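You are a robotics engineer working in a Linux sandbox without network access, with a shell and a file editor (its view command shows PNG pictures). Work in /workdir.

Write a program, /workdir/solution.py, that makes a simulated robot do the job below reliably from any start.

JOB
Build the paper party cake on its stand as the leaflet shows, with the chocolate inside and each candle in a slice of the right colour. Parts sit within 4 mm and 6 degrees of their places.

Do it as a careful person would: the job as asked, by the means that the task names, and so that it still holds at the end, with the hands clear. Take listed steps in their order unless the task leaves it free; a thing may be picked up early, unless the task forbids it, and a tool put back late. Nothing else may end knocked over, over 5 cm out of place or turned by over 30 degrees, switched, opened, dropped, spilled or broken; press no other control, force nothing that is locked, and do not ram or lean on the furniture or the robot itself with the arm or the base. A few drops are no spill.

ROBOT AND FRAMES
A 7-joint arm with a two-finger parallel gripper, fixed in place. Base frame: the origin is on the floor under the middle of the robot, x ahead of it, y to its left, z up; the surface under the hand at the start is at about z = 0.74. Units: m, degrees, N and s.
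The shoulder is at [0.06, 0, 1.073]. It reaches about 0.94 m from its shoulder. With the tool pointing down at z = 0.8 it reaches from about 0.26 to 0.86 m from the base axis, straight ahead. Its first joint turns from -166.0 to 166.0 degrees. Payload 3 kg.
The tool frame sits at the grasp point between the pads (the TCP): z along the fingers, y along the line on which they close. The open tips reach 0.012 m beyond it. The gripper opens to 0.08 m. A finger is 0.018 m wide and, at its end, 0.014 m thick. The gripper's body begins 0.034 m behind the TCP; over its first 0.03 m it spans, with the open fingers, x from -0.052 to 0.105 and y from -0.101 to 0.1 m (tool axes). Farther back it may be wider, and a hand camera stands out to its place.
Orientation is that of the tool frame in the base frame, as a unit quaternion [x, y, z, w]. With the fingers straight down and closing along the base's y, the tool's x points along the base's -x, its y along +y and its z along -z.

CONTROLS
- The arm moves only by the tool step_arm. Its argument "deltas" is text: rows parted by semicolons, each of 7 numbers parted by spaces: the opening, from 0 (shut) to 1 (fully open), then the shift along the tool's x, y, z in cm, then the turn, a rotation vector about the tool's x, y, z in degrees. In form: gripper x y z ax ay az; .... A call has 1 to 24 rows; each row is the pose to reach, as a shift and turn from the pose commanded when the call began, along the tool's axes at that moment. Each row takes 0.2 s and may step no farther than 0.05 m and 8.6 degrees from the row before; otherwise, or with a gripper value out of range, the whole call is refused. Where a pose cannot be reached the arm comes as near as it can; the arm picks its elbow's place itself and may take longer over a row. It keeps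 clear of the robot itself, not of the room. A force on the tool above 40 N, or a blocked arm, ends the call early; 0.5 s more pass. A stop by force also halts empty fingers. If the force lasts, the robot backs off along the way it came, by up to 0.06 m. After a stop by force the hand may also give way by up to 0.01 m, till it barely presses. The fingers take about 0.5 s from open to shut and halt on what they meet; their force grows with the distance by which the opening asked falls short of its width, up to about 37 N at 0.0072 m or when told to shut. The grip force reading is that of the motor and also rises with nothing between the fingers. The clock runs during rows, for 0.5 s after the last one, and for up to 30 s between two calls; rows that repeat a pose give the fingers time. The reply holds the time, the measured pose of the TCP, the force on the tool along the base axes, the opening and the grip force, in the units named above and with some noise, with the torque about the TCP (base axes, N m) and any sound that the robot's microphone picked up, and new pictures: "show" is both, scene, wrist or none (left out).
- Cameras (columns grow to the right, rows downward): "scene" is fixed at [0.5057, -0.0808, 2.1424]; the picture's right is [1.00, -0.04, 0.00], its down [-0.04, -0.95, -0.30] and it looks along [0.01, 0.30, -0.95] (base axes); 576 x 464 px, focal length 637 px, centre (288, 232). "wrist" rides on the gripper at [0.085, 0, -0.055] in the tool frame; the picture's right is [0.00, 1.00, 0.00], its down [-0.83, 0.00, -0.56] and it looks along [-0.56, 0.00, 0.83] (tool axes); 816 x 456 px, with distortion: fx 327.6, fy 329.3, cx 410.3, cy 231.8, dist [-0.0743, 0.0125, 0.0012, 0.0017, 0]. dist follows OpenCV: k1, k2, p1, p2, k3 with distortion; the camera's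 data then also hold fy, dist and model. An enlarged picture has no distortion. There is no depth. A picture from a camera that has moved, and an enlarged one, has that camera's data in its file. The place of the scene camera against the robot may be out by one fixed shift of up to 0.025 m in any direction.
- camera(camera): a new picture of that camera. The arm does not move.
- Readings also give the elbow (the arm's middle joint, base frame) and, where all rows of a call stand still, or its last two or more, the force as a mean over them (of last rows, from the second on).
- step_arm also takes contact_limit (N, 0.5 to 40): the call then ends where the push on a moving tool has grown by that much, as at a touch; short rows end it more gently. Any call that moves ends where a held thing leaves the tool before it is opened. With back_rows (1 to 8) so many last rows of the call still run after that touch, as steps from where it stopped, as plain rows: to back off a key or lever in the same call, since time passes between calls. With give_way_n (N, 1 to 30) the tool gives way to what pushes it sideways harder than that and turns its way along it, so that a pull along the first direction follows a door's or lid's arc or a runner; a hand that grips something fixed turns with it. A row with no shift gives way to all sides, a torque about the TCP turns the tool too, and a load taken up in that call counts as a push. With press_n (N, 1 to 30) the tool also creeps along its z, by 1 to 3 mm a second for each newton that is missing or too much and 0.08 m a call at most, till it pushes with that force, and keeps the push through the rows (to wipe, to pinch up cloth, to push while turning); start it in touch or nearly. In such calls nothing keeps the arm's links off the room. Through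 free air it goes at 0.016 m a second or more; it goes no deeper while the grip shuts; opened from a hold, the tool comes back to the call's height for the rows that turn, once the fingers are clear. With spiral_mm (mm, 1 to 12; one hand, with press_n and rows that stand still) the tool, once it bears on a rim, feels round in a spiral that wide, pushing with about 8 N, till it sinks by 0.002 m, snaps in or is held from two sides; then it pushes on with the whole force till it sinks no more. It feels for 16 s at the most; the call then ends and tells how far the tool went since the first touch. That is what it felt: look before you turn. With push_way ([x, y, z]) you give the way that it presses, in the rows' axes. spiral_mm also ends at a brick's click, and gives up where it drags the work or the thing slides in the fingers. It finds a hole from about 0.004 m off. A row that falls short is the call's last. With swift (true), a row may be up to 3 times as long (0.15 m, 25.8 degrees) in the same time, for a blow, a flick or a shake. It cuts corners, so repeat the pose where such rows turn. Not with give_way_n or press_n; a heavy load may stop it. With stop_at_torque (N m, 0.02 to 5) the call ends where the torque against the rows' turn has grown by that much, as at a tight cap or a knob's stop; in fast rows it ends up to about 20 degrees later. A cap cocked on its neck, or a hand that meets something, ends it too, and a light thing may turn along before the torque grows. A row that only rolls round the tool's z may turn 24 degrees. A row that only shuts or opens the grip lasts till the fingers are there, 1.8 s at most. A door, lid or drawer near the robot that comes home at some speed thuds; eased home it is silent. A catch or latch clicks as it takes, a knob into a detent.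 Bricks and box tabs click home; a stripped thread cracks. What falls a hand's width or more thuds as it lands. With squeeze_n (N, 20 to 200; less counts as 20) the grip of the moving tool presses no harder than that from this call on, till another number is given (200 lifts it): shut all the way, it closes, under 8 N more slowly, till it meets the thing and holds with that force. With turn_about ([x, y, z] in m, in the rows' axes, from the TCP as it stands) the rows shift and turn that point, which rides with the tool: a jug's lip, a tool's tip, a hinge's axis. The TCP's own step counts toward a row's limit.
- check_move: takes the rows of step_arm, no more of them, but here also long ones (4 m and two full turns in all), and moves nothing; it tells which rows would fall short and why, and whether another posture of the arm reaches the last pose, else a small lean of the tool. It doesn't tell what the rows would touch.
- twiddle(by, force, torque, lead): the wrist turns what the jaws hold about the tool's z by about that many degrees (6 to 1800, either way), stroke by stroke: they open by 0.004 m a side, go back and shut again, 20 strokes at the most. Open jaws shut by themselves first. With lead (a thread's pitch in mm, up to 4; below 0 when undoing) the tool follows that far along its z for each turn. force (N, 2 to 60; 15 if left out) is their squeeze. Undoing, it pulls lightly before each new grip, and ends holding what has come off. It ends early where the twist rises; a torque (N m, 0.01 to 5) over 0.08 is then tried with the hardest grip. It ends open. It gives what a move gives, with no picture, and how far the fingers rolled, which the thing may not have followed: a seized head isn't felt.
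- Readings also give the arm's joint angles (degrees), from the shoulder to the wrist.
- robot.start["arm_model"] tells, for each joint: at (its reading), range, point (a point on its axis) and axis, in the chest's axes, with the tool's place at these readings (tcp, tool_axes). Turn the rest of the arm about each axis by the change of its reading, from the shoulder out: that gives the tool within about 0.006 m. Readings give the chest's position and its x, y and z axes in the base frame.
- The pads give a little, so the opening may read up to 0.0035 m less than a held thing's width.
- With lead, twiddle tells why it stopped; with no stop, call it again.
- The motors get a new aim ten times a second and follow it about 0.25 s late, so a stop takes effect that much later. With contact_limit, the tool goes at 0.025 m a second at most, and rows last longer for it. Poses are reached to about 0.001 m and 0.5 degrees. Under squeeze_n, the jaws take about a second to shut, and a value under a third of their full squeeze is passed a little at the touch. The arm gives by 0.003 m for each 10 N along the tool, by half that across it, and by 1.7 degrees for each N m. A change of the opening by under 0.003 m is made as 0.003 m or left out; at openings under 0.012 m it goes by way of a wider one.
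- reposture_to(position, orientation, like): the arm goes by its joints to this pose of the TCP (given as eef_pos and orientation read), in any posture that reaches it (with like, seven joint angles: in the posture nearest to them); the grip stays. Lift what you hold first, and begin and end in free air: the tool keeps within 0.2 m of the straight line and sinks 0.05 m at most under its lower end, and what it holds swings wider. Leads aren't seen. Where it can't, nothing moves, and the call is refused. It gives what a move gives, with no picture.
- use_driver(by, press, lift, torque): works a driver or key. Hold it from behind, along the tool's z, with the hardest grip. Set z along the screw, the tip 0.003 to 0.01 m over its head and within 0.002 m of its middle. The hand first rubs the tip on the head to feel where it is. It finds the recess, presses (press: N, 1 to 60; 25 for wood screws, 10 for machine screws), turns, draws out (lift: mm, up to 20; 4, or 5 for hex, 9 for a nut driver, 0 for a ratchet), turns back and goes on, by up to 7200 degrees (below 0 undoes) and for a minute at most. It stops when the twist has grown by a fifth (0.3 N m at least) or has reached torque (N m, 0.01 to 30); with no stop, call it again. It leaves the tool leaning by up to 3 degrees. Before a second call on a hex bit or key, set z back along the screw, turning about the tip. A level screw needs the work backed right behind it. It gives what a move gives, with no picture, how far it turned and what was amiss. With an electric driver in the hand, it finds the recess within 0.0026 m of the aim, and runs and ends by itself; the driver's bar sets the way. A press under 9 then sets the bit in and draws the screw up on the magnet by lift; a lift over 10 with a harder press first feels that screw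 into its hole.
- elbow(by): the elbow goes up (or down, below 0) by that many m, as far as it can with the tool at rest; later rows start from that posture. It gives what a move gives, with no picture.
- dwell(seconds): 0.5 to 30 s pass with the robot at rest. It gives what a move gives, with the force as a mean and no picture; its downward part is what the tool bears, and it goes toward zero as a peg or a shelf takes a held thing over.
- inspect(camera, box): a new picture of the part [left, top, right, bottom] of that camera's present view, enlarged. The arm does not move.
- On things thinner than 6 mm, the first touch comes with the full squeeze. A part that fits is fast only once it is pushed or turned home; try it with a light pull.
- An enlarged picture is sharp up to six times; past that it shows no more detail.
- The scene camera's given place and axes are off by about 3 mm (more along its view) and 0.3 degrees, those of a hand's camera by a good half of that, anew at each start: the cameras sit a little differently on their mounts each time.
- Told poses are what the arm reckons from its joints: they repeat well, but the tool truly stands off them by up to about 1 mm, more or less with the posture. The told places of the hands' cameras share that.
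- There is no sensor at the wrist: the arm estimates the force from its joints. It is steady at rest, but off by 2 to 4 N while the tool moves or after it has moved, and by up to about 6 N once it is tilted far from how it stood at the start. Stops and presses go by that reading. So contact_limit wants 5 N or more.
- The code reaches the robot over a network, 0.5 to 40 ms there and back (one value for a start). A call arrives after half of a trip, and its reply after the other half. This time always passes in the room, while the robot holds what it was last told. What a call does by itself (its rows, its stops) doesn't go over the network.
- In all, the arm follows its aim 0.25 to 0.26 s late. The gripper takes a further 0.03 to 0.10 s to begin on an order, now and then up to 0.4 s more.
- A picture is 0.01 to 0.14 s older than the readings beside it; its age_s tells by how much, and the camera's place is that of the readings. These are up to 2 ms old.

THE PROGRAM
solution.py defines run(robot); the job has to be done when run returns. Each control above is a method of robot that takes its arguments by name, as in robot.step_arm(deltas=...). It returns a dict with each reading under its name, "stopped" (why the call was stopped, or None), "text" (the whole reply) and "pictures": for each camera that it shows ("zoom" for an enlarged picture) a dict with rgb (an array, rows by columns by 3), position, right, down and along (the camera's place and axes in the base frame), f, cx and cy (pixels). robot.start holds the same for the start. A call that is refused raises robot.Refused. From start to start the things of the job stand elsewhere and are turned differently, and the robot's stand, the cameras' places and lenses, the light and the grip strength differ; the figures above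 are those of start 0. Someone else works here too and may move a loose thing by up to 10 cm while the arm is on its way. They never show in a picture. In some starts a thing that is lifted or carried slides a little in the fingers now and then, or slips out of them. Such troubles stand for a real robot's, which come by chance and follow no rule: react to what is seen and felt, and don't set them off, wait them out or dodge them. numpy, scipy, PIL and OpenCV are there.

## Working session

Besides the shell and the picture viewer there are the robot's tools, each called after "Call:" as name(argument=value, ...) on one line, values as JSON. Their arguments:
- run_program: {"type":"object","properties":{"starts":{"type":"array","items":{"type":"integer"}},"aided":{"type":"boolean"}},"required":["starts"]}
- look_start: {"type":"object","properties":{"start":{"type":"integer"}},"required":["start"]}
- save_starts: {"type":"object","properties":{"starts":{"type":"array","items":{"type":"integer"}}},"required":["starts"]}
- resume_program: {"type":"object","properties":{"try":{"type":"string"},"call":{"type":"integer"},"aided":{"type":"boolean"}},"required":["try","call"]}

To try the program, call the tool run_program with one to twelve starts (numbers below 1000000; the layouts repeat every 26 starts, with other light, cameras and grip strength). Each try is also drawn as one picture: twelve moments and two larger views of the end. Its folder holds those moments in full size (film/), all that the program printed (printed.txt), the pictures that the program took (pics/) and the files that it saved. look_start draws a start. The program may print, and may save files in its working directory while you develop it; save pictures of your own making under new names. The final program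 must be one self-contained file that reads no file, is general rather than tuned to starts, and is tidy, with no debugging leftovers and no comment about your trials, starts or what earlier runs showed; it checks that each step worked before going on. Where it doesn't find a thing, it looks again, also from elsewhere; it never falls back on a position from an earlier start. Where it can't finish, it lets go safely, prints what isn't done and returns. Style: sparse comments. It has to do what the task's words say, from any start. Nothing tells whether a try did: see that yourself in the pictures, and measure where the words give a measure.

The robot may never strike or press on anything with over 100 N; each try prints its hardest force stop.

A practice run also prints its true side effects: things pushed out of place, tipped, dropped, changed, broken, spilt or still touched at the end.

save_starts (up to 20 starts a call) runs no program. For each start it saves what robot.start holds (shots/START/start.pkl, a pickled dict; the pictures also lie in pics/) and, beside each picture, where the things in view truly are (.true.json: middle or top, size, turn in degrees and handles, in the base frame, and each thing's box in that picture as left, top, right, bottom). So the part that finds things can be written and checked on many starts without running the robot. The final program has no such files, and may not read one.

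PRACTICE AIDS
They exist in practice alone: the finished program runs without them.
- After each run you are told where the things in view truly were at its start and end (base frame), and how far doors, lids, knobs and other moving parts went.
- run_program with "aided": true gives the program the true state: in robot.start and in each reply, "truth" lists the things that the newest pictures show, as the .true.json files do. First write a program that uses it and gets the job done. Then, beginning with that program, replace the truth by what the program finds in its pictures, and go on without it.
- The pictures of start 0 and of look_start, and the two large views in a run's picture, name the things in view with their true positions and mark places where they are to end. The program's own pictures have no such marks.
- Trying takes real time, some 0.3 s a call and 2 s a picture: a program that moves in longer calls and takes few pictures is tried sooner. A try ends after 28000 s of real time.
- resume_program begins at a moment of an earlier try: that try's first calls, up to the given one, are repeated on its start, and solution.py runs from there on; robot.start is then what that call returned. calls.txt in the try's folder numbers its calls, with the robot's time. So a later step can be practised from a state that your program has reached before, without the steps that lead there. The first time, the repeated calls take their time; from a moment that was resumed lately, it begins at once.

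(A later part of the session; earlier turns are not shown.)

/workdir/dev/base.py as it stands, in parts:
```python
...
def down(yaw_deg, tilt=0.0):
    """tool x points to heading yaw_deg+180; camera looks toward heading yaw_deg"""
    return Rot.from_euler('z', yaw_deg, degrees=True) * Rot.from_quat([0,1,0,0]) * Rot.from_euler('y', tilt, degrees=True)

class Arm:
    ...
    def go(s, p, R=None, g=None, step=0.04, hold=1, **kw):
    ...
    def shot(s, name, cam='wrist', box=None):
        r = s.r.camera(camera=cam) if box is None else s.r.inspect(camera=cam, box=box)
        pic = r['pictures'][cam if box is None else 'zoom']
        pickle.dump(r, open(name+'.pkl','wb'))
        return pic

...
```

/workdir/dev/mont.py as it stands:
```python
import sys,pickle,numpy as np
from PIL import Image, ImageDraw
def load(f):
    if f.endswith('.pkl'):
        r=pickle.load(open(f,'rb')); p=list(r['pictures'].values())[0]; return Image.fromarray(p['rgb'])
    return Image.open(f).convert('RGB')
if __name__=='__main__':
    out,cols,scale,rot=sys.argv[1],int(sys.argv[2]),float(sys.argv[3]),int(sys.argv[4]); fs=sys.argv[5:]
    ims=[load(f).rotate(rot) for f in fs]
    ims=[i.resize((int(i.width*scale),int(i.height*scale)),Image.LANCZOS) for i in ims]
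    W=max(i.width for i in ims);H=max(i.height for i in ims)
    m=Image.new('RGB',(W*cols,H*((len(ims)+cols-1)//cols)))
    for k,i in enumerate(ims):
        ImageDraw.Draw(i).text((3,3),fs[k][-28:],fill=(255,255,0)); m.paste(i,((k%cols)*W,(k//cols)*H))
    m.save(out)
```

Call:
run_program(starts=[17])

```text
start 17: the program ran to its end; ended at 16 s after 30 calls; force stops 0; side effects: none; picture: runs/006_start17/film.png
truly, at the start (base frame, m): cake slice box middle [0.522, 0.48, 0.768], turned -45.0 degrees; paper candle middle [0.728, 0.269, 0.782], turned -45.0 degrees; cake slice box middle [0.371, 0.274, 0.768], turned 175.0 degrees; paper candle middle [0.76, 0.237, 0.782], turned -45.0 degrees; cake slice box middle [0.277, 0.445, 0.768], turned -177.0 degrees; paper candle middle [0.721, 0.198, 0.782], turned -45.0 degrees; cake slice box middle [0.494, 0.162, 0.768], turned 115.0 degrees; paper candle middle [0.792, 0.205, 0.782], turned -45.0 degrees; cake slice box middle [0.506, 0.623, 0.763], turned 49.0 degrees; paper candle middle [0.689, 0.23, 0.782], turned -45.0 degrees; cake slice box middle [0.459, 0.544, 0.768], turned -45.0 degrees; paper candle middle [0.753, 0.166, 0.782], turned -45.0 degrees; round tier box middle [0.617, 0.109, 0.771], turned 73.0 degrees; foil-wrapped chocolate middle [0.849, 0.148, 0.758], turned -45.0 degrees; round tier lid middle [0.692, -0.009, 0.761], turned 109.0 degrees; small top tier middle [0.722, 0.121, 0.761], turned 117.0 degrees
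truly, at the end (base frame, m): cake slice box middle [0.522, 0.48, 0.768], turned -45.0 degrees; paper candle middle [0.728, 0.269, 0.782], turned -45.0 degrees; cake slice box middle [0.371, 0.274, 0.768], turned 175.0 degrees; paper candle middle [0.76, 0.237, 0.782], turned -45.0 degrees; cake slice box middle [0.277, 0.445, 0.768], turned -177.0 degrees; paper candle middle [0.721, 0.198, 0.782], turned -45.0 degrees; cake slice box middle [0.494, 0.162, 0.768], turned 115.0 degrees; paper candle middle [0.792, 0.205, 0.782], turned -45.0 degrees; cake slice box middle [0.506, 0.623, 0.763], turned 49.0 degrees; paper candle middle [0.689, 0.23, 0.782], turned -45.0 degrees; cake slice box middle [0.459, 0.544, 0.768], turned -45.0 degrees; paper candle middle [0.753, 0.166, 0.782], turned -45.0 degrees; round tier box middle [0.617, 0.109, 0.771], turned 73.0 degrees; foil-wrapped chocolate middle [0.849, 0.148, 0.758], turned -45.0 degrees; round tier lid middle [0.692, -0.009, 0.761], turned 109.0 degrees; small top tier middle [0.722, 0.121, 0.761], turned 117.0 degrees
tation: [-0.206, 0.938, -0.271, 0.059]
force: [0.3, -0.1, 2.9]
mean force: [0.55, -0.26, 2.84]
wrist_torque: [0.13, 0.17, 0.13]
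opening: 0.0801
grip_force: 0.1
joint angles: [16.0, -11.6, -7.6, 138.5, -42.8, 51.6, 10.6]
elbow: [0.0789, -0.0059, 1.3989]
joints allow a turn about the tool's z of: [110.0, -220.0]
chest position: [0.0001, 0.0, 1.0729]
chest axes: [[1.0, 0.0, 0.0], [0.0, 1.0, 0.0], [0.0, 0.0, 1.0]]
h1 clock: 6.5
eef_pos: [0.5502, -0.0003, 1.0501]
orientation: [0.81, -0.516, 0.236, 0.149]
force: [1.5, -1.0, 2.7]
mean force: [1.5, -0.96, 2.79]
wrist_torque: [0.25, 0.41, 0.01]
opening: 0.0801
grip_force: 0.1
joint angles: [21.1, -11.8, -12.5, 138.5, -44.3, 52.1, -78.6]
elbow: [0.08, -0.0119, 1.3989]
joints allow a turn about the tool's z of: [200.0, -130.0]
chest position: [0.0001, 0.0, 1.0729]
chest axes: [[1.0, 0.0, 0.0], [0.0, 1.0, 0.0], [0.0, 0.0, 1.0]]
h2 clock: 8.1
eef_pos: [0.5499, 0.0009, 1.0502]
orientation: [0.811, -0.515, 0.233, 0.152]
force: [1.3, -1.5, 2.5]
mean force: [1.37, -1.51, 2.48]
wrist_torque: [0.28, 0.35, -0.12]
opening: 0.0078
grip_force: 0.0
joint angles: [21.2, -11.6, -12.4, 138.2, -43.9, 52.6, -79.0]
elbow: [0.0809, -0.011, 1.3992]
joints allow a turn about the tool's z of: [200.0, -130.0]
chest position: [0.0001, 0.0, 1.0729]
chest axes: [[1.0, 0.0, 0.0], [0.0, 1.0, 0.0], [0.0, 0.0, 1.0]]
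h3 clock: 13.3
eef_pos: [0.5503, -0.0002, 1.0491]
orientation: [0.711, 0.647, -0.083, 0.264]
force: [0.7, -0.3, 1.8]
wrist_torque: [0.05, 0.16, 0.16]
opening: 0.0798
grip_force: 0.0
joint angles: [101.5, -67.8, -69.6, 134.0, -87.5, 105.8, -209.0]
elbow: [0.192, -0.261, 1.219]
out of reach, approached as far as the arm can: row 20 (row 20: joint 7 at its end (1 is at the shoulder); short by 0.0 m and 7.0 degrees)
joints allow a turn about the tool's z of: [330.0, 0.0]
chest position: [0.0002, 0.0, 1.0729]
chest axes: [[1.0, 0.0001, 0.0], [-0.0001, 1.0, 0.0], [0.0, 0.0, 1.0]]
h4 clock: 14.1
eef_pos: [0.5501, -0.0006, 1.0496]
orientation: [0.711, 0.646, -0.082, 0.265]
force: [0.6, -0.2, 1.7]
wrist_torque: [0.03, 0.16, 0.16]
opening: 0.0798
grip_force: 0.0
joint angles: [101.4, -67.8, -69.5, 134.0, -87.4, 105.8, -208.9]
elbow: [0.192, -0.261, 1.219]
out of reach, approached as far as the arm can: row 1 (row 1: joint 7 at its end (1 is at the shoulder); short by 0.0 m and 8.0 degrees)
joints allow a turn about the tool's z of: [330.0, 0.0]
chest position: [0.0001, 0.0, 1.0729]
chest axes: [[1.0, 0.0, 0.0], [0.0, 1.0, 0.0], [0.0, 0.0, 1.0]]
```

```bash
cd /workdir/runs/006_start17; python3 ../../dev/mont.py /tmp/m0.png 3 1 0 h0.pkl h1.pkl h2.pkl h0f.pkl h1f.pkl h2f.pkl h3.pkl h3f.pkl;  python3 ../../dev/mont.py /tmp/m1.png 3 0.75 180 l11.pkl l10.pkl l9.pkl l8.pkl l7.pkl l6.pkl l5.pkl l4.pkl l3.pkl l2.pkl l1.pkl leaf.pkl
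```

```text
(no output)
```

View /tmp/m0.png

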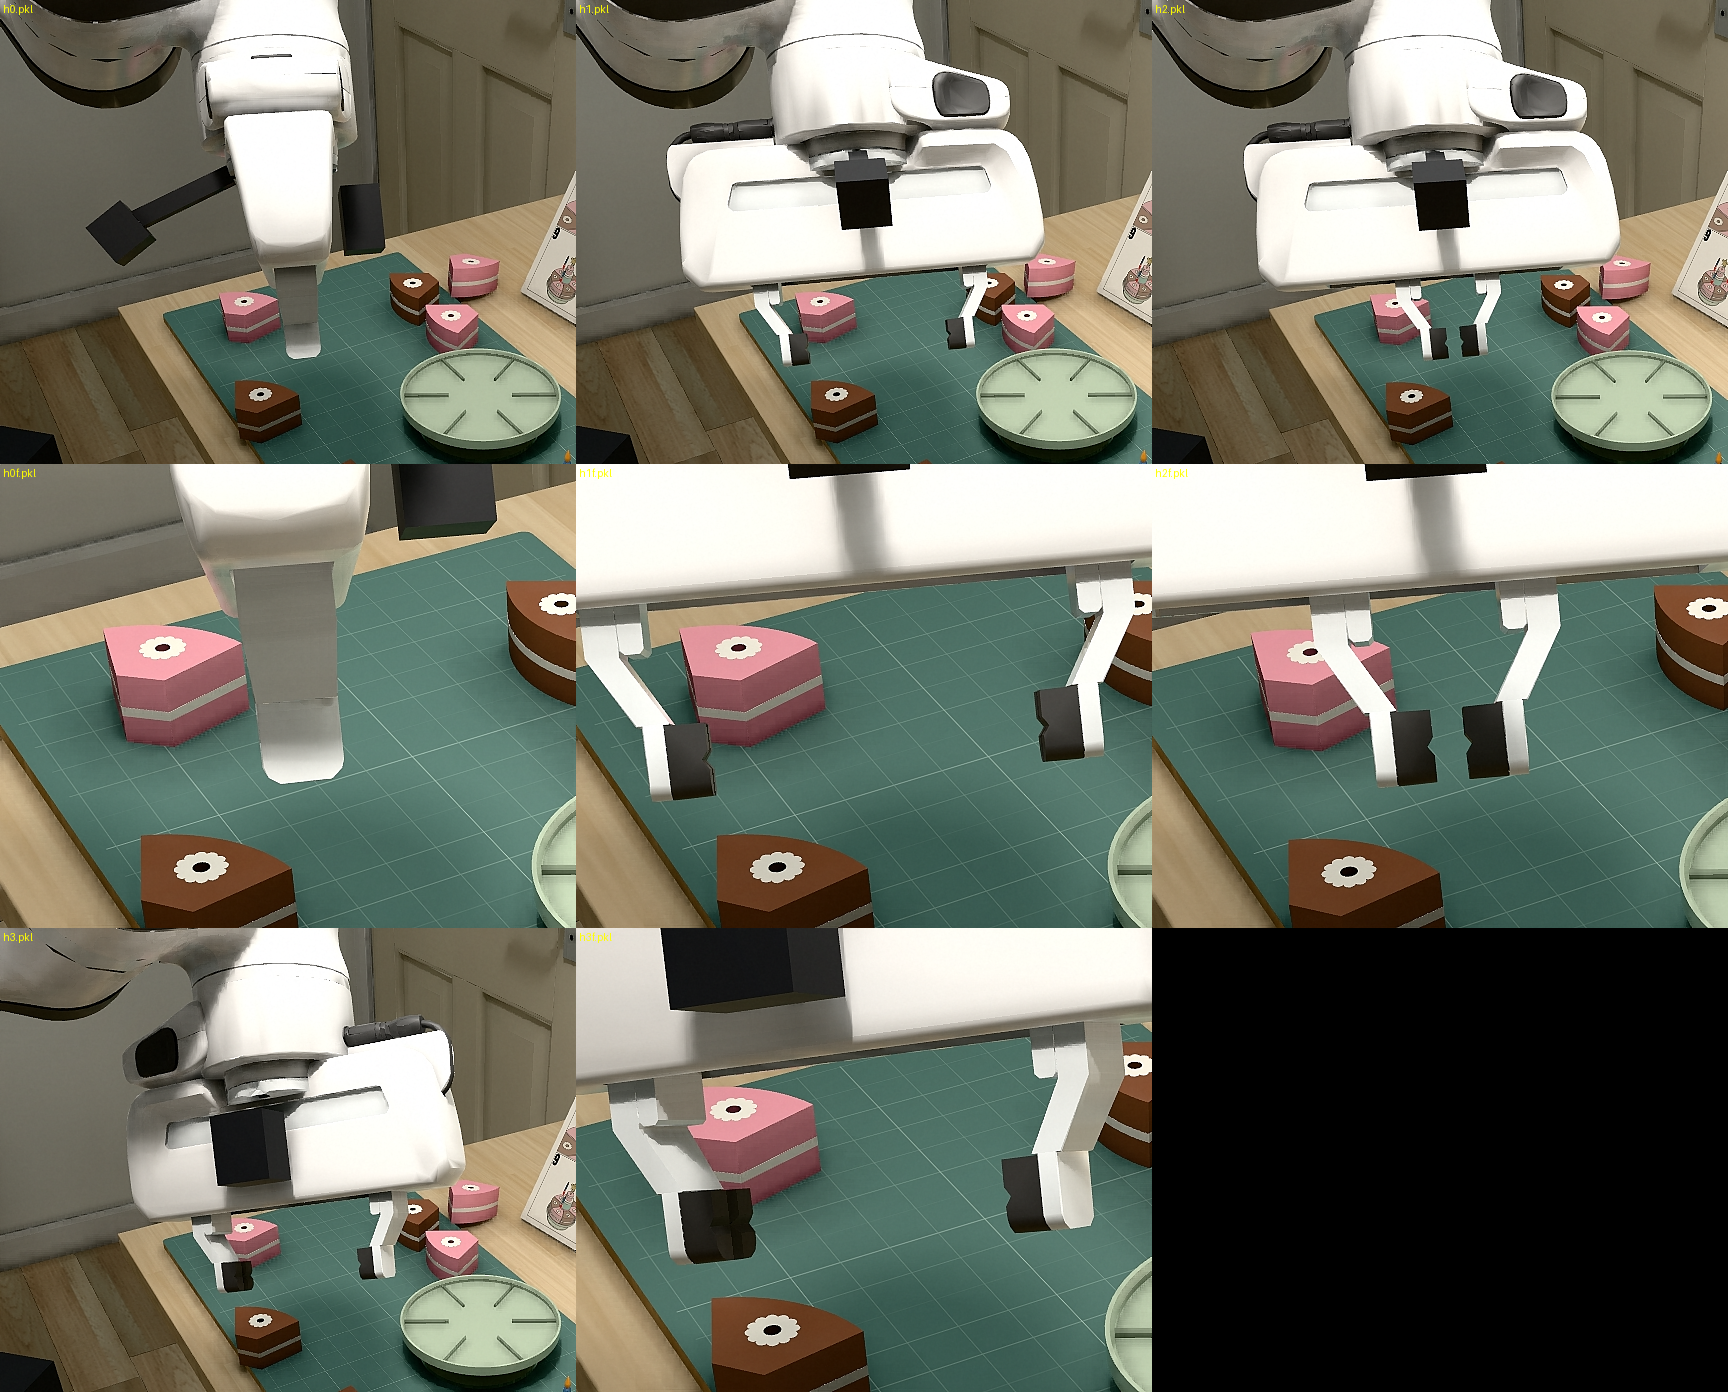

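View /tmp/m1.png

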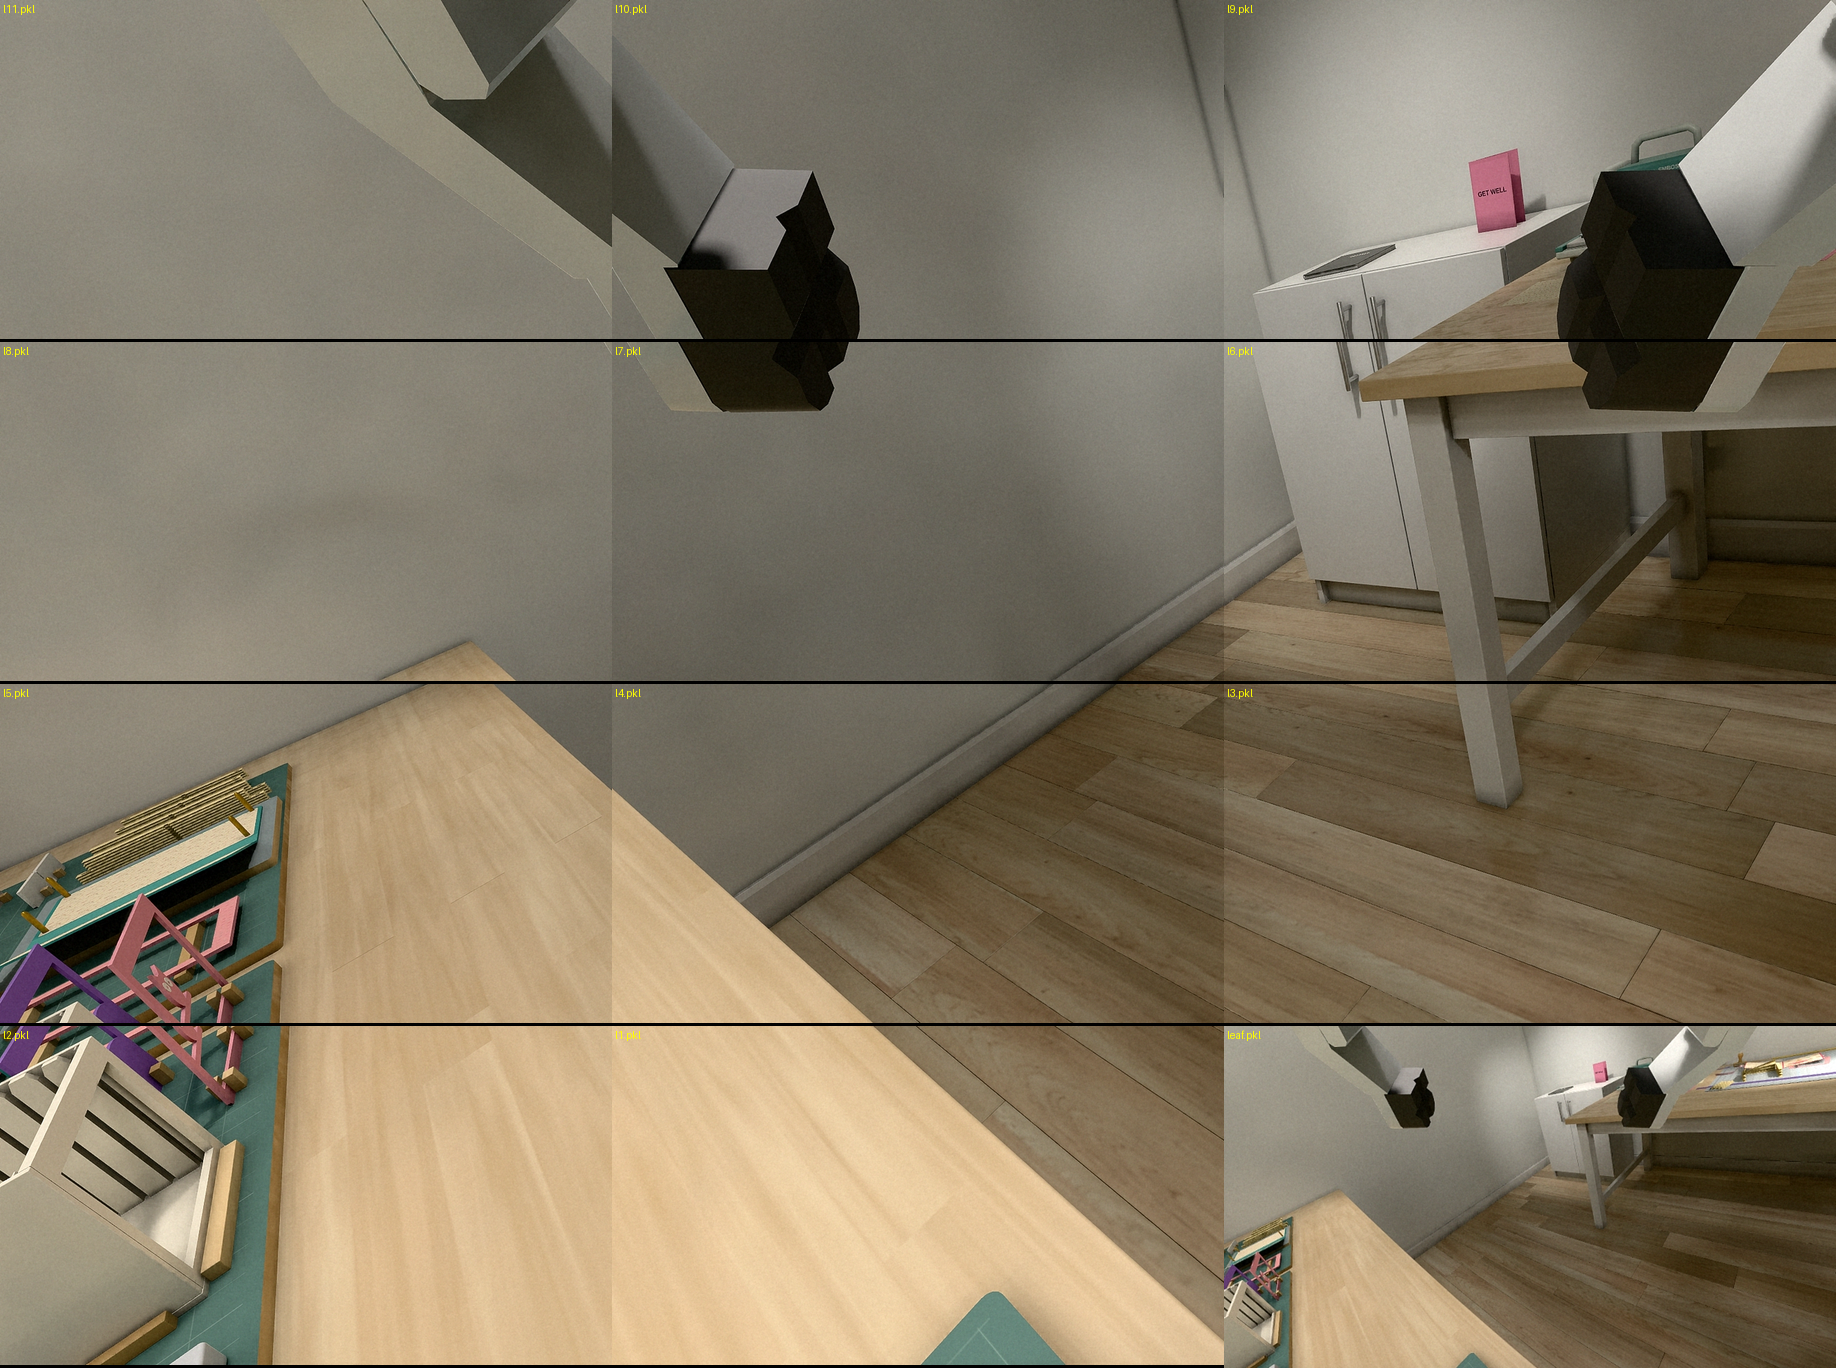

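```bash
cd /workdir; cat dev/base.py > solution.py; cat >> solution.py <<'EOF'

def run(robot):
    a = Arm(robot)
    def show(tag,r): print(tag, r['clock'], r['eef_pos'], r['orientation'], 'F',r['force'], r.get('mean force'), 'T',r['wrist_torque'], 'o',r['opening'], r['grip_force'], r['stopped'])
    P=np.array([0.55,0.44,0.90])
    r=a.go(P,down(45)); show('arr',r)
    print([k for k in r])
    for i in range(3):
        r=robot.dwell(seconds=0.5); show('dwell',r)
    a.last=r
    for i in range(4):
        r=a.go(P,down(45),hold=1); show('corr',r)
    for ax in range(3):
        for s in (1,1,1,1,-1,-1,-1,-1):
            d=[0,0,0]; d[ax]=0.03*s
            r=robot.step_arm(deltas='1 %f %f %f 0 0 0;1 %f %f %f 0 0 0'%(*d,*d)); 
            print('step',ax,s,np.round(down(45).inv().apply(np.array(r['eef_pos'])-P)*1000,1), r['orientation'], r['force'])
    a.last=r
    for k in range(3):
        r=a.go(P-[0,0,0.03],down(45),step=0.005); show('dn',r)
        r=a.go(P,down(45),step=0.005); show('up',r)
    # leaflet
    a.go([0.58,0.44,0.93], down(45,-30),hold=2)
    for k,b in enumerate([[100,170,240,270],[205,160,345,260],[300,150,440,250],[410,150,550,250],[100,240,310,350],[300,240,550,350]]):
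        a.shot('l%d'%k,box=b)
    a.go([0.5,0.4,0.95],down(45))
    # slice grip
    S=np.array([0.35,0.352,0.776]); R=down(-25)
    a.go(S+[0,0,0.1],R); a.go(S,R,step=0.02,hold=2); a.shot('g0')
    r=a.go(S,R,g=0.0,hold=5,squeeze_n=20); show('grip',r); print(r['text']); a.shot('g1')
    r=a.go(S+[0,0,0.05],R,step=0.02); show('lift',r); a.shot('g2')
    r=a.go(S+[0,0,-0.005],R,step=0.005,contact_limit=5); show('down',r); print(r['text'])
    r=robot.dwell(seconds=0.5); show('dwell',r); a.last=r
    r=a.go(a.p,R,g=0.8,hold=3); show('open',r)
    a.go(S+[0,0,0.15],R)
    # chocolate grip
    S=np.array([0.862,0.181,0.762]); R=down(45,-20)
    a.go(S+[-0.03,0,0.15],R,g=0.6); r=a.go(S,R,step=0.02,hold=2); show('c',r); a.shot('c0')
    r=a.go(S,R,g=0.0,hold=5,squeeze_n=20); show('grip',r); print(r['text']); a.shot('c1')
    r=a.go(S+[-0.02,0,0.1],R,step=0.02); show('lift',r); a.shot('c2')
    a.go([0.445,0.238,0.87],down(45))
    r=a.go([0.445,0.238,0.807],down(45),step=0.01); show('over',r); a.shot('c3')
    r=a.go(a.p,down(45),g=0.5,hold=3); show('open',r); print(r['text']); a.shot('c4')
    a.go([0.445,0.238,0.87],down(45,25)); a.shot('c5')
EOF
```

```text
(no output)
```

Call:
run_program(starts=[0])

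```text
start 0: the program ran to its end; ended at 79 s after 71 calls; force stops 1, the hardest at 48 N; side effects: none; picture: runs/007_start0/film.png
truly, at the start (base frame, m): cake slice box middle [0.452, 0.551, 0.768], turned -45.0 degrees; paper candle middle [0.658, 0.339, 0.782], turned -45.0 degrees; cake slice box middle [0.35, 0.352, 0.768], turned -25.0 degrees; paper candle middle [0.689, 0.308, 0.782], turned -45.0 degrees; cake slice box middle [0.186, 0.607, 0.768], turned 160.0 degrees; paper candle middle [0.651, 0.269, 0.782], turned -45.0 degrees; cake slice box middle [0.392, 0.491, 0.768], turned -45.0 degrees; paper candle middle [0.721, 0.276, 0.782], turned -45.0 degrees; cake slice box middle [0.287, 0.538, 0.768], turned -139.0 degrees; paper candle middle [0.619, 0.301, 0.782], turned -45.0 degrees; cake slice box middle [0.362, 0.612, 0.768], turned -79.0 degrees; paper candle middle [0.682, 0.237, 0.782], turned -45.0 degrees; round tier box middle [0.445, 0.238, 0.771], turned 75.0 degrees; foil-wrapped chocolate middle [0.862, 0.181, 0.754], turned 7.0 degrees; round tier lid middle [0.563, 0.103, 0.761], turned -33.0 degrees; small top tier middle [0.618, 0.178, 0.761], turned -128.0 degrees
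truly, at the end (base frame, m): cake slice box middle [0.452, 0.551, 0.768], turned -45.0 degrees; cake slice box middle [0.351, 0.352, 0.768], turned -25.0 degrees; cake slice box middle [0.186, 0.607, 0.768], turned 160.0 degrees; cake slice box middle [0.392, 0.491, 0.768], turned -45.0 degrees; cake slice box middle [0.287, 0.538, 0.768], turned -139.0 degrees; cake slice box middle [0.362, 0.612, 0.768], turned -79.0 degrees; round tier box middle [0.445, 0.238, 0.771], turned 75.0 degrees; foil-wrapped chocolate middle [0.433, 0.236, 0.772], turned -1.0 degrees; round tier lid middle [0.563, 0.103, 0.761], turned -33.0 degrees; small top tier middle [0.618, 0.178, 0.761], turned -128.0 degrees; star topper middle [0.732, 0.173, 0.783], turned -45.0 degrees; cake project board middle [0.481, 0.368, 0.751], turned -45.0 degrees; cake stand middle [0.516, 0.403, 0.77], turned -45.0 degrees
80.1]
elbow: [0.1919, 0.144, 1.3349]
joints allow a turn about the tool's z of: [90.0, -330.0]
chest position: [-0.0001, -0.0001, 1.073]
chest axes: [[1.0, 0.0, 0.0], [0.0, 1.0, 0.0], [0.0, 0.0, 1.0]]
stopped in row 12: the force on the tool changed by as much as was asked; the commanded pose now lies on the row's line, as far along as the tool got
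dwell 58.3 [0.3509, 0.3531, 0.7761] [0.215, 0.977, -0.001, 0.002] F [-0.4, -0.5, 0.8] [-0.35, -0.55, 0.81] T [-0.09, -0.24, 0.0] o 0.0496 17.6 None
open 59.6 [0.3508, 0.3531, 0.7761] [0.215, 0.977, -0.001, 0.002] F [-0.4, -0.5, 1.0] [-0.37, -0.53, 0.99] T [-0.09, -0.24, 0.0] o 0.0644 0.1 None
c 66.9 [0.8616, 0.1814, 0.7639] [-0.377, 0.91, 0.067, 0.158] F [0.4, -0.6, 1.7] [-2.99, -2.64, 6.8] T [-0.01, -0.11, 0.06] o 0.0496 0.1 stopped in row 10: the force on the tool passed its limit at 48 N (the readings are from after the stop); the commanded pose is now the measured one
grip 68.7 [0.8623, 0.1813, 0.7638] [-0.376, 0.91, 0.064, 0.16] F [-0.8, 0.3, 4.4] [-1.44, 0.56, 4.13] T [-0.08, -0.03, 0.05] o 0.0281 17.9 None
clock: 68.7
eef_pos: [0.8623, 0.1813, 0.7638]
orientation: [-0.376, 0.91, 0.064, 0.16]
force: [-0.8, 0.3, 4.4]
mean force: [-1.44, 0.56, 4.13]
wrist_torque: [-0.08, -0.03, 0.05]
opening: 0.0281
grip_force: 17.9
joint angles: [4.9, 70.3, 10.9, 57.9, 2.7, 36.1, -39.6]
elbow: [0.3819, 0.043, 1.1028]
joints allow a turn about the tool's z of: [170.0, -190.0]
chest position: [-0.0002, -0.0001, 1.073]
chest axes: [[1.0, 0.0, 0.0001], [0.0, 1.0, 0.0], [-0.0001, 0.0, 1.0]]
stops so far: 1, the hardest at 48 N
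lift 70.6 [0.8418, 0.1802, 0.8602] [-0.375, 0.911, 0.069, 0.16] F [-0.8, 0.9, -3.6] None T [-0.07, 0.0, -0.04] o 0.0281 18.3 None
over 75.7 [0.4446, 0.2379, 0.8072] [-0.383, 0.924, -0.001, -0.002] F [0.0, -1.9, -0.3] None T [0.15, -0.15, -0.08] o 0.0281 17.9 None
open 77.0 [0.4446, 0.2378, 0.8072] [-0.383, 0.924, -0.001, -0.002] F [-0.2, -2.0, -0.2] [-0.09, -1.95, -0.17] T [0.14, -0.16, -0.07] o 0.04 0.0 None
clock: 77.0
eef_pos: [0.4446, 0.2378, 0.8072]
orientation: [-0.383, 0.924, -0.001, -0.002]
force: [-0.2, -2.0, -0.2]
mean force: [-0.09, -1.95, -0.17]
wrist_torque: [0.14, -0.16, -0.07]
opening: 0.04
grip_force: 0.0
joint angles: [20.6, 16.4, 9.6, 145.6, -8.5, 18.6, -7.1]
elbow: [0.212, 0.0721, 1.3529]
joints allow a turn about the tool's z of: [180.0, -240.0]
chest position: [-0.0001, -0.0001, 1.073]
chest axes: [[1.0, 0.0, 0.0], [0.0, 1.0, 0.0], [0.0, 0.0, 1.0]]
stops so far: 1, the hardest at 48 N
```

```bash
cd /workdir; d=$(ls -d runs/* | tail -1); cat $d/printed.txt; cd $d;  python3 ../../dev/mont.py /tmp/m0.png 3 0.75 180 g0.pkl g1.pkl g2.pkl c0.pkl c1.pkl c2.pkl c3.pkl c4.pkl c5.pkl;  python3 ../../dev/mont.py /tmp/m1.png 2 1 180 l?.pkl
```

```text
arr 2.5 [0.5495, 0.4396, 0.8992] [-0.382, 0.924, 0.001, -0.001] F [0.2, -1.0, -0.3] None T [0.09, -0.08, -0.16] o 0.0799 0.1 None
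['stopped', 'text', 'clock', 'eef_pos', 'orientation', 'force', 'wrist_torque', 'opening', 'grip_force', 'joint angles', 'elbow', "joints allow a turn about the tool's z of", 'chest position', 'chest axes', 'pictures']
dwell 3.5 [0.5497, 0.4394, 0.8995] [-0.381, 0.925, 0.001, -0.002] F [0.2, -1.0, -0.3] [0.21, -1.07, -0.31] T [0.09, -0.1, -0.15] o 0.0799 0.1 None
dwell 4.5 [0.5497, 0.4394, 0.8995] [-0.381, 0.925, 0.001, -0.002] F [0.3, -1.0, -0.3] [0.22, -1.06, -0.3] T [0.08, -0.08, -0.15] o 0.0799 0.1 None
dwell 5.5 [0.5497, 0.4394, 0.8995] [-0.381, 0.925, 0.001, -0.002] F [0.2, -1.1, -0.3] [0.23, -1.06, -0.32] T [0.1, -0.08, -0.15] o 0.0799 0.1 None
corr 6.4 [0.5499, 0.4405, 0.9006] [-0.385, 0.923, -0.001, 0.002] F [0.8, -0.7, -1.3] None T [0.06, -0.08, -0.19] o 0.0799 0.1 None
corr 7.3 [0.5504, 0.4404, 0.9] [-0.381, 0.925, 0.001, -0.001] F [0.1, -0.4, -0.4] None T [0.0, -0.1, -0.19] o 0.0799 0.2 None
corr 8.2 [0.5501, 0.4394, 0.8997] [-0.384, 0.923, -0.001, 0.0] F [0.1, -0.3, -0.3] None T [0.09, -0.11, 0.0] o 0.0799 0.2 None
corr 9.2 [0.5503, 0.4404, 0.8998] [-0.384, 0.923, 0.0, 0.001] F [0.2, -0.7, -0.6] None T [0.15, -0.07, -0.05] o 0.0799 0.0 None
step 0 1 [0.2 0.5 0. ] [-0.384, 0.923, 0.0, 0.001] [0.1, -0.7, -0.9]
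step 0 1 [0.1 0.4 0. ] [-0.384, 0.923, 0.0, 0.001] [0.2, -0.6, -0.9]
step 0 1 [0.1 0.4 0. ] [-0.384, 0.923, 0.0, 0.001] [0.1, -0.7, -0.9]
step 0 1 [ 1.5  0.4 -0.1] [-0.384, 0.923, 0.0, 0.001] [0.4, 0.0, -0.4]
step 0 -1 [1.5 0.4 0. ] [-0.384, 0.923, 0.0, 0.001] [0.4, 0.0, -0.4]
step 0 -1 [ 0.8  0.4 -0.1] [-0.384, 0.923, 0.0, 0.001] [0.7, -0.1, -0.1]
step 0 -1 [ 0.8  0.4 -0.1] [-0.384, 0.923, 0.0, 0.001] [0.7, -0.1, -0.1]
step 0 -1 [ 0.8  0.4 -0.1] [-0.384, 0.923, 0.0, 0.001] [0.7, -0.1, -0.1]
step 1 1 [-0.2  1.1 -0.1] [-0.384, 0.923, 0.0, 0.001] [0.5, -0.2, -0.3]
step 1 1 [-0.2  1.1 -0.2] [-0.384, 0.923, 0.0, 0.001] [0.5, -0.2, -0.3]
step 1 1 [-0.2  1.1 -0.2] [-0.384, 0.923, 0.0, 0.001] [0.6, -0.2, -0.3]
step 1 1 [-0.2  1.1 -0.2] [-0.384, 0.923, 0.0, 0.001] [0.6, -0.2, -0.2]
step 1 -1 [-0.2  1.1 -0.2] [-0.384, 0.923, 0.0, 0.001] [0.5, -0.2, -0.3]
step 1 -1 [-0.2  1.1 -0.2] [-0.384, 0.923, 0.0, 0.001] [0.6, -0.3, -0.3]
step 1 -1 [-0.2  1.1 -0.2] [-0.384, 0.923, 0.0, 0.001] [0.5, -0.3, -0.3]
step 1 -1 [-0.2  1.1 -0.2] [-0.384, 0.923, 0.0, 0.001] [0.6, -0.2, -0.3]
step 2 1 [-0.2  1.1 -0.2] [-0.384, 0.923, 0.0, 0.001] [0.6, -0.3, -0.3]
step 2 1 [-0.2  1.1 -0.2] [-0.384, 0.923, 0.0, 0.001] [0.6, -0.2, -0.3]
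step 2 1 [-0.1  1.1  0.9] [-0.384, 0.923, 0.0, 0.001] [0.7, 0.2, -0.1]
step 2 1 [-0.1  1.1  0.8] [-0.384, 0.923, 0.0, 0.001] [0.7, 0.1, 0.0]
step 2 -1 [-0.1  1.1  0.9] [-0.384, 0.923, 0.0, 0.001] [0.7, 0.1, 0.0]
step 2 -1 [-0.1  1.1  0.9] [-0.384, 0.923, 0.0, 0.001] [0.7, 0.1, 0.0]
step 2 -1 [-0.   1.1 -0.2] [-0.384, 0.923, 0.0, 0.001] [1.2, 0.0, -0.1]
step 2 -1 [-0.   1.1 -0.1] [-0.384, 0.923, 0.0, 0.001] [1.3, 0.0, -0.2]
dn 33.1 [0.5505, 0.4398, 0.8698] [-0.38, 0.925, -0.001, 0.0] F [0.7, 0.4, 0.8] None T [-0.18, 0.12, 0.02] o 0.0799 0.1 None
up 35.2 [0.5498, 0.4398, 0.9002] [-0.385, 0.923, -0.001, 0.0] F [-0.7, 2.2, -0.7] None T [-0.32, -0.08, -0.08] o 0.0799 0.1 None
dn 37.3 [0.55, 0.4397, 0.8706] [-0.385, 0.923, -0.001, 0.0] F [-1.3, -1.4, 2.0] None T [-0.11, -0.05, -0.1] o 0.0799 0.1 None
up 39.2 [0.5503, 0.4403, 0.9001] [-0.38, 0.925, -0.001, 0.0] F [0.4, -1.9, -0.1] None T [0.07, 0.0, 0.04] o 0.0799 0.0 None
dn 41.3 [0.55, 0.44, 0.8689] [-0.38, 0.925, 0.004, 0.002] F [-1.2, -0.2, 0.4] None T [0.03, -0.14, 0.08] o 0.0799 0.2 None
up 43.5 [0.5494, 0.44, 0.9006] [-0.383, 0.924, 0.002, -0.002] F [-0.5, 0.8, 1.0] None T [-0.23, 0.02, -0.18] o 0.0799 0.1 None
grip 53.0 [0.3496, 0.3519, 0.7761] [0.216, 0.976, -0.001, -0.002] F [-2.6, -1.0, 1.0] [-2.57, -0.98, 0.82] T [0.1, -0.33, 0.13] o 0.0496 14.1 None
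clock: 53.0
eef_pos: [0.3496, 0.3519, 0.7761]
orientation: [0.216, 0.976, -0.001, -0.002]
force: [-2.6, -1.0, 1.0]
mean force: [-2.57, -0.98, 0.82]
wrist_torque: [0.1, -0.33, 0.13]
opening: 0.0496
grip_force: 14.1
joint angles: [45.3, 22.0, 4.1, 143.8, -5.6, 14.5, 79.4]
elbow: [0.1929, 0.1429, 1.3348]
joints allow a turn about the tool's z of: [90.0, -330.0]
chest position: [-0.0001, -0.0001, 1.073]
chest axes: [[1.0, 0.0, 0.0], [0.0, 1.0, 0.0], [0.0, 0.0, 1.0]]
lift 54.3 [0.3505, 0.3522, 0.8256] [0.216, 0.976, -0.001, -0.002] F [-2.3, -0.7, 0.3] None T [-0.01, -0.13, 0.01] o 0.0496 17.6 None
down 57.3 [0.3508, 0.353, 0.7758] [0.215, 0.977, -0.001, 0.002] F [-0.3, -0.5, 0.8] None T [-0.08, -0.24, 0.0] o 0.0496 17.7 stopped in row 12: the force on the tool changed by as much as was asked; the commanded pose now lies on the row's line, as far along as the tool got
clock: 57.3
eef_pos: [0.3508, 0.353, 0.7758]
orientation: [0.215, 0.977, -0.001, 0.002]
force: [-0.3, -0.5, 0.8]
wrist_torque: [-0.08, -0.24, 0.0]
opening: 0.0496
grip_force: 17.7
joint angles: [46.1, 22.1, 3.4, 143.7, -6.2, 14.2, 80.1]
elbow: [0.1919, 0.144, 1.3349]
joints allow a turn about the tool's z of: [90.0, -330.0]
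chest position: [-0.0001, -0.0001, 1.073]
chest axes: [[1.0, 0.0, 0.0], [0.0, 1.0, 0.0], [0.0, 0.0, 1.0]]
stopped in row 12: the force on the tool changed by as much as was asked; the commanded pose now lies on the row's line, as far along as the tool got
dwell 58.3 [0.3509, 0.3531, 0.7761] [0.215, 0.977, -0.001, 0.002] F [-0.4, -0.5, 0.8] [-0.35, -0.55, 0.81] T [-0.09, -0.24, 0.0] o 0.0496 17.6 None
open 59.6 [0.3508, 0.3531, 0.7761] [0.215, 0.977, -0.001, 0.002] F [-0.4, -0.5, 1.0] [-0.37, -0.53, 0.99] T [-0.09, -0.24, 0.0] o 0.0644 0.1 None
c 66.9 [0.8616, 0.1814, 0.7639] [-0.377, 0.91, 0.067, 0.158] F [0.4, -0.6, 1.7] [-2.99, -2.64, 6.8] T [-0.01, -0.11, 0.06] o 0.0496 0.1 stopped in row 10: the force on the tool passed its limit at 48 N (the readings are from after the stop); the commanded pose is now the measured one
grip 68.7 [0.8623, 0.1813, 0.7638] [-0.376, 0.91, 0.064, 0.16] F [-0.8, 0.3, 4.4] [-1.44, 0.56, 4.13] T [-0.08, -0.03, 0.05] o 0.0281 17.9 None
clock: 68.7
eef_pos: [0.8623, 0.1813, 0.7638]
orientation: [-0.376, 0.91, 0.064, 0.16]
force: [-0.8, 0.3, 4.4]
mean force: [-1.44, 0.56, 4.13]
wrist_torque: [-0.08, -0.03, 0.05]
opening: 0.0281
grip_force: 17.9
joint angles: [4.9, 70.3, 10.9, 57.9, 2.7, 36.1, -39.6]
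elbow: [0.3819, 0.043, 1.1028]
joints allow a turn about the tool's z of: [170.0, -190.0]
chest position: [-0.0002, -0.0001, 1.073]
chest axes: [[1.0, 0.0, 0.0001], [0.0, 1.0, 0.0], [-0.0001, 0.0, 1.0]]
stops so far: 1, the hardest at 48 N
lift 70.6 [0.8418, 0.1802, 0.8602] [-0.375, 0.911, 0.069, 0.16] F [-0.8, 0.9, -3.6] None T [-0.07, 0.0, -0.04] o 0.0281 18.3 None
over 75.7 [0.4446, 0.2379, 0.8072] [-0.383, 0.924, -0.001, -0.002] F [0.0, -1.9, -0.3] None T [0.15, -0.15, -0.08] o 0.0281 17.9 None
open 77.0 [0.4446, 0.2378, 0.8072] [-0.383, 0.924, -0.001, -0.002] F [-0.2, -2.0, -0.2] [-0.09, -1.95, -0.17] T [0.14, -0.16, -0.07] o 0.04 0.0 None
clock: 77.0
eef_pos: [0.4446, 0.2378, 0.8072]
orientation: [-0.383, 0.924, -0.001, -0.002]
force: [-0.2, -2.0, -0.2]
mean force: [-0.09, -1.95, -0.17]
wrist_torque: [0.14, -0.16, -0.07]
opening: 0.04
grip_force: 0.0
joint angles: [20.6, 16.4, 9.6, 145.6, -8.5, 18.6, -7.1]
elbow: [0.212, 0.0721, 1.3529]
joints allow a turn about the tool's z of: [180.0, -240.0]
chest position: [-0.0001, -0.0001, 1.073]
chest axes: [[1.0, 0.0, 0.0], [0.0, 1.0, 0.0], [0.0, 0.0, 1.0]]
stops so far: 1, the hardest at 48 N
```

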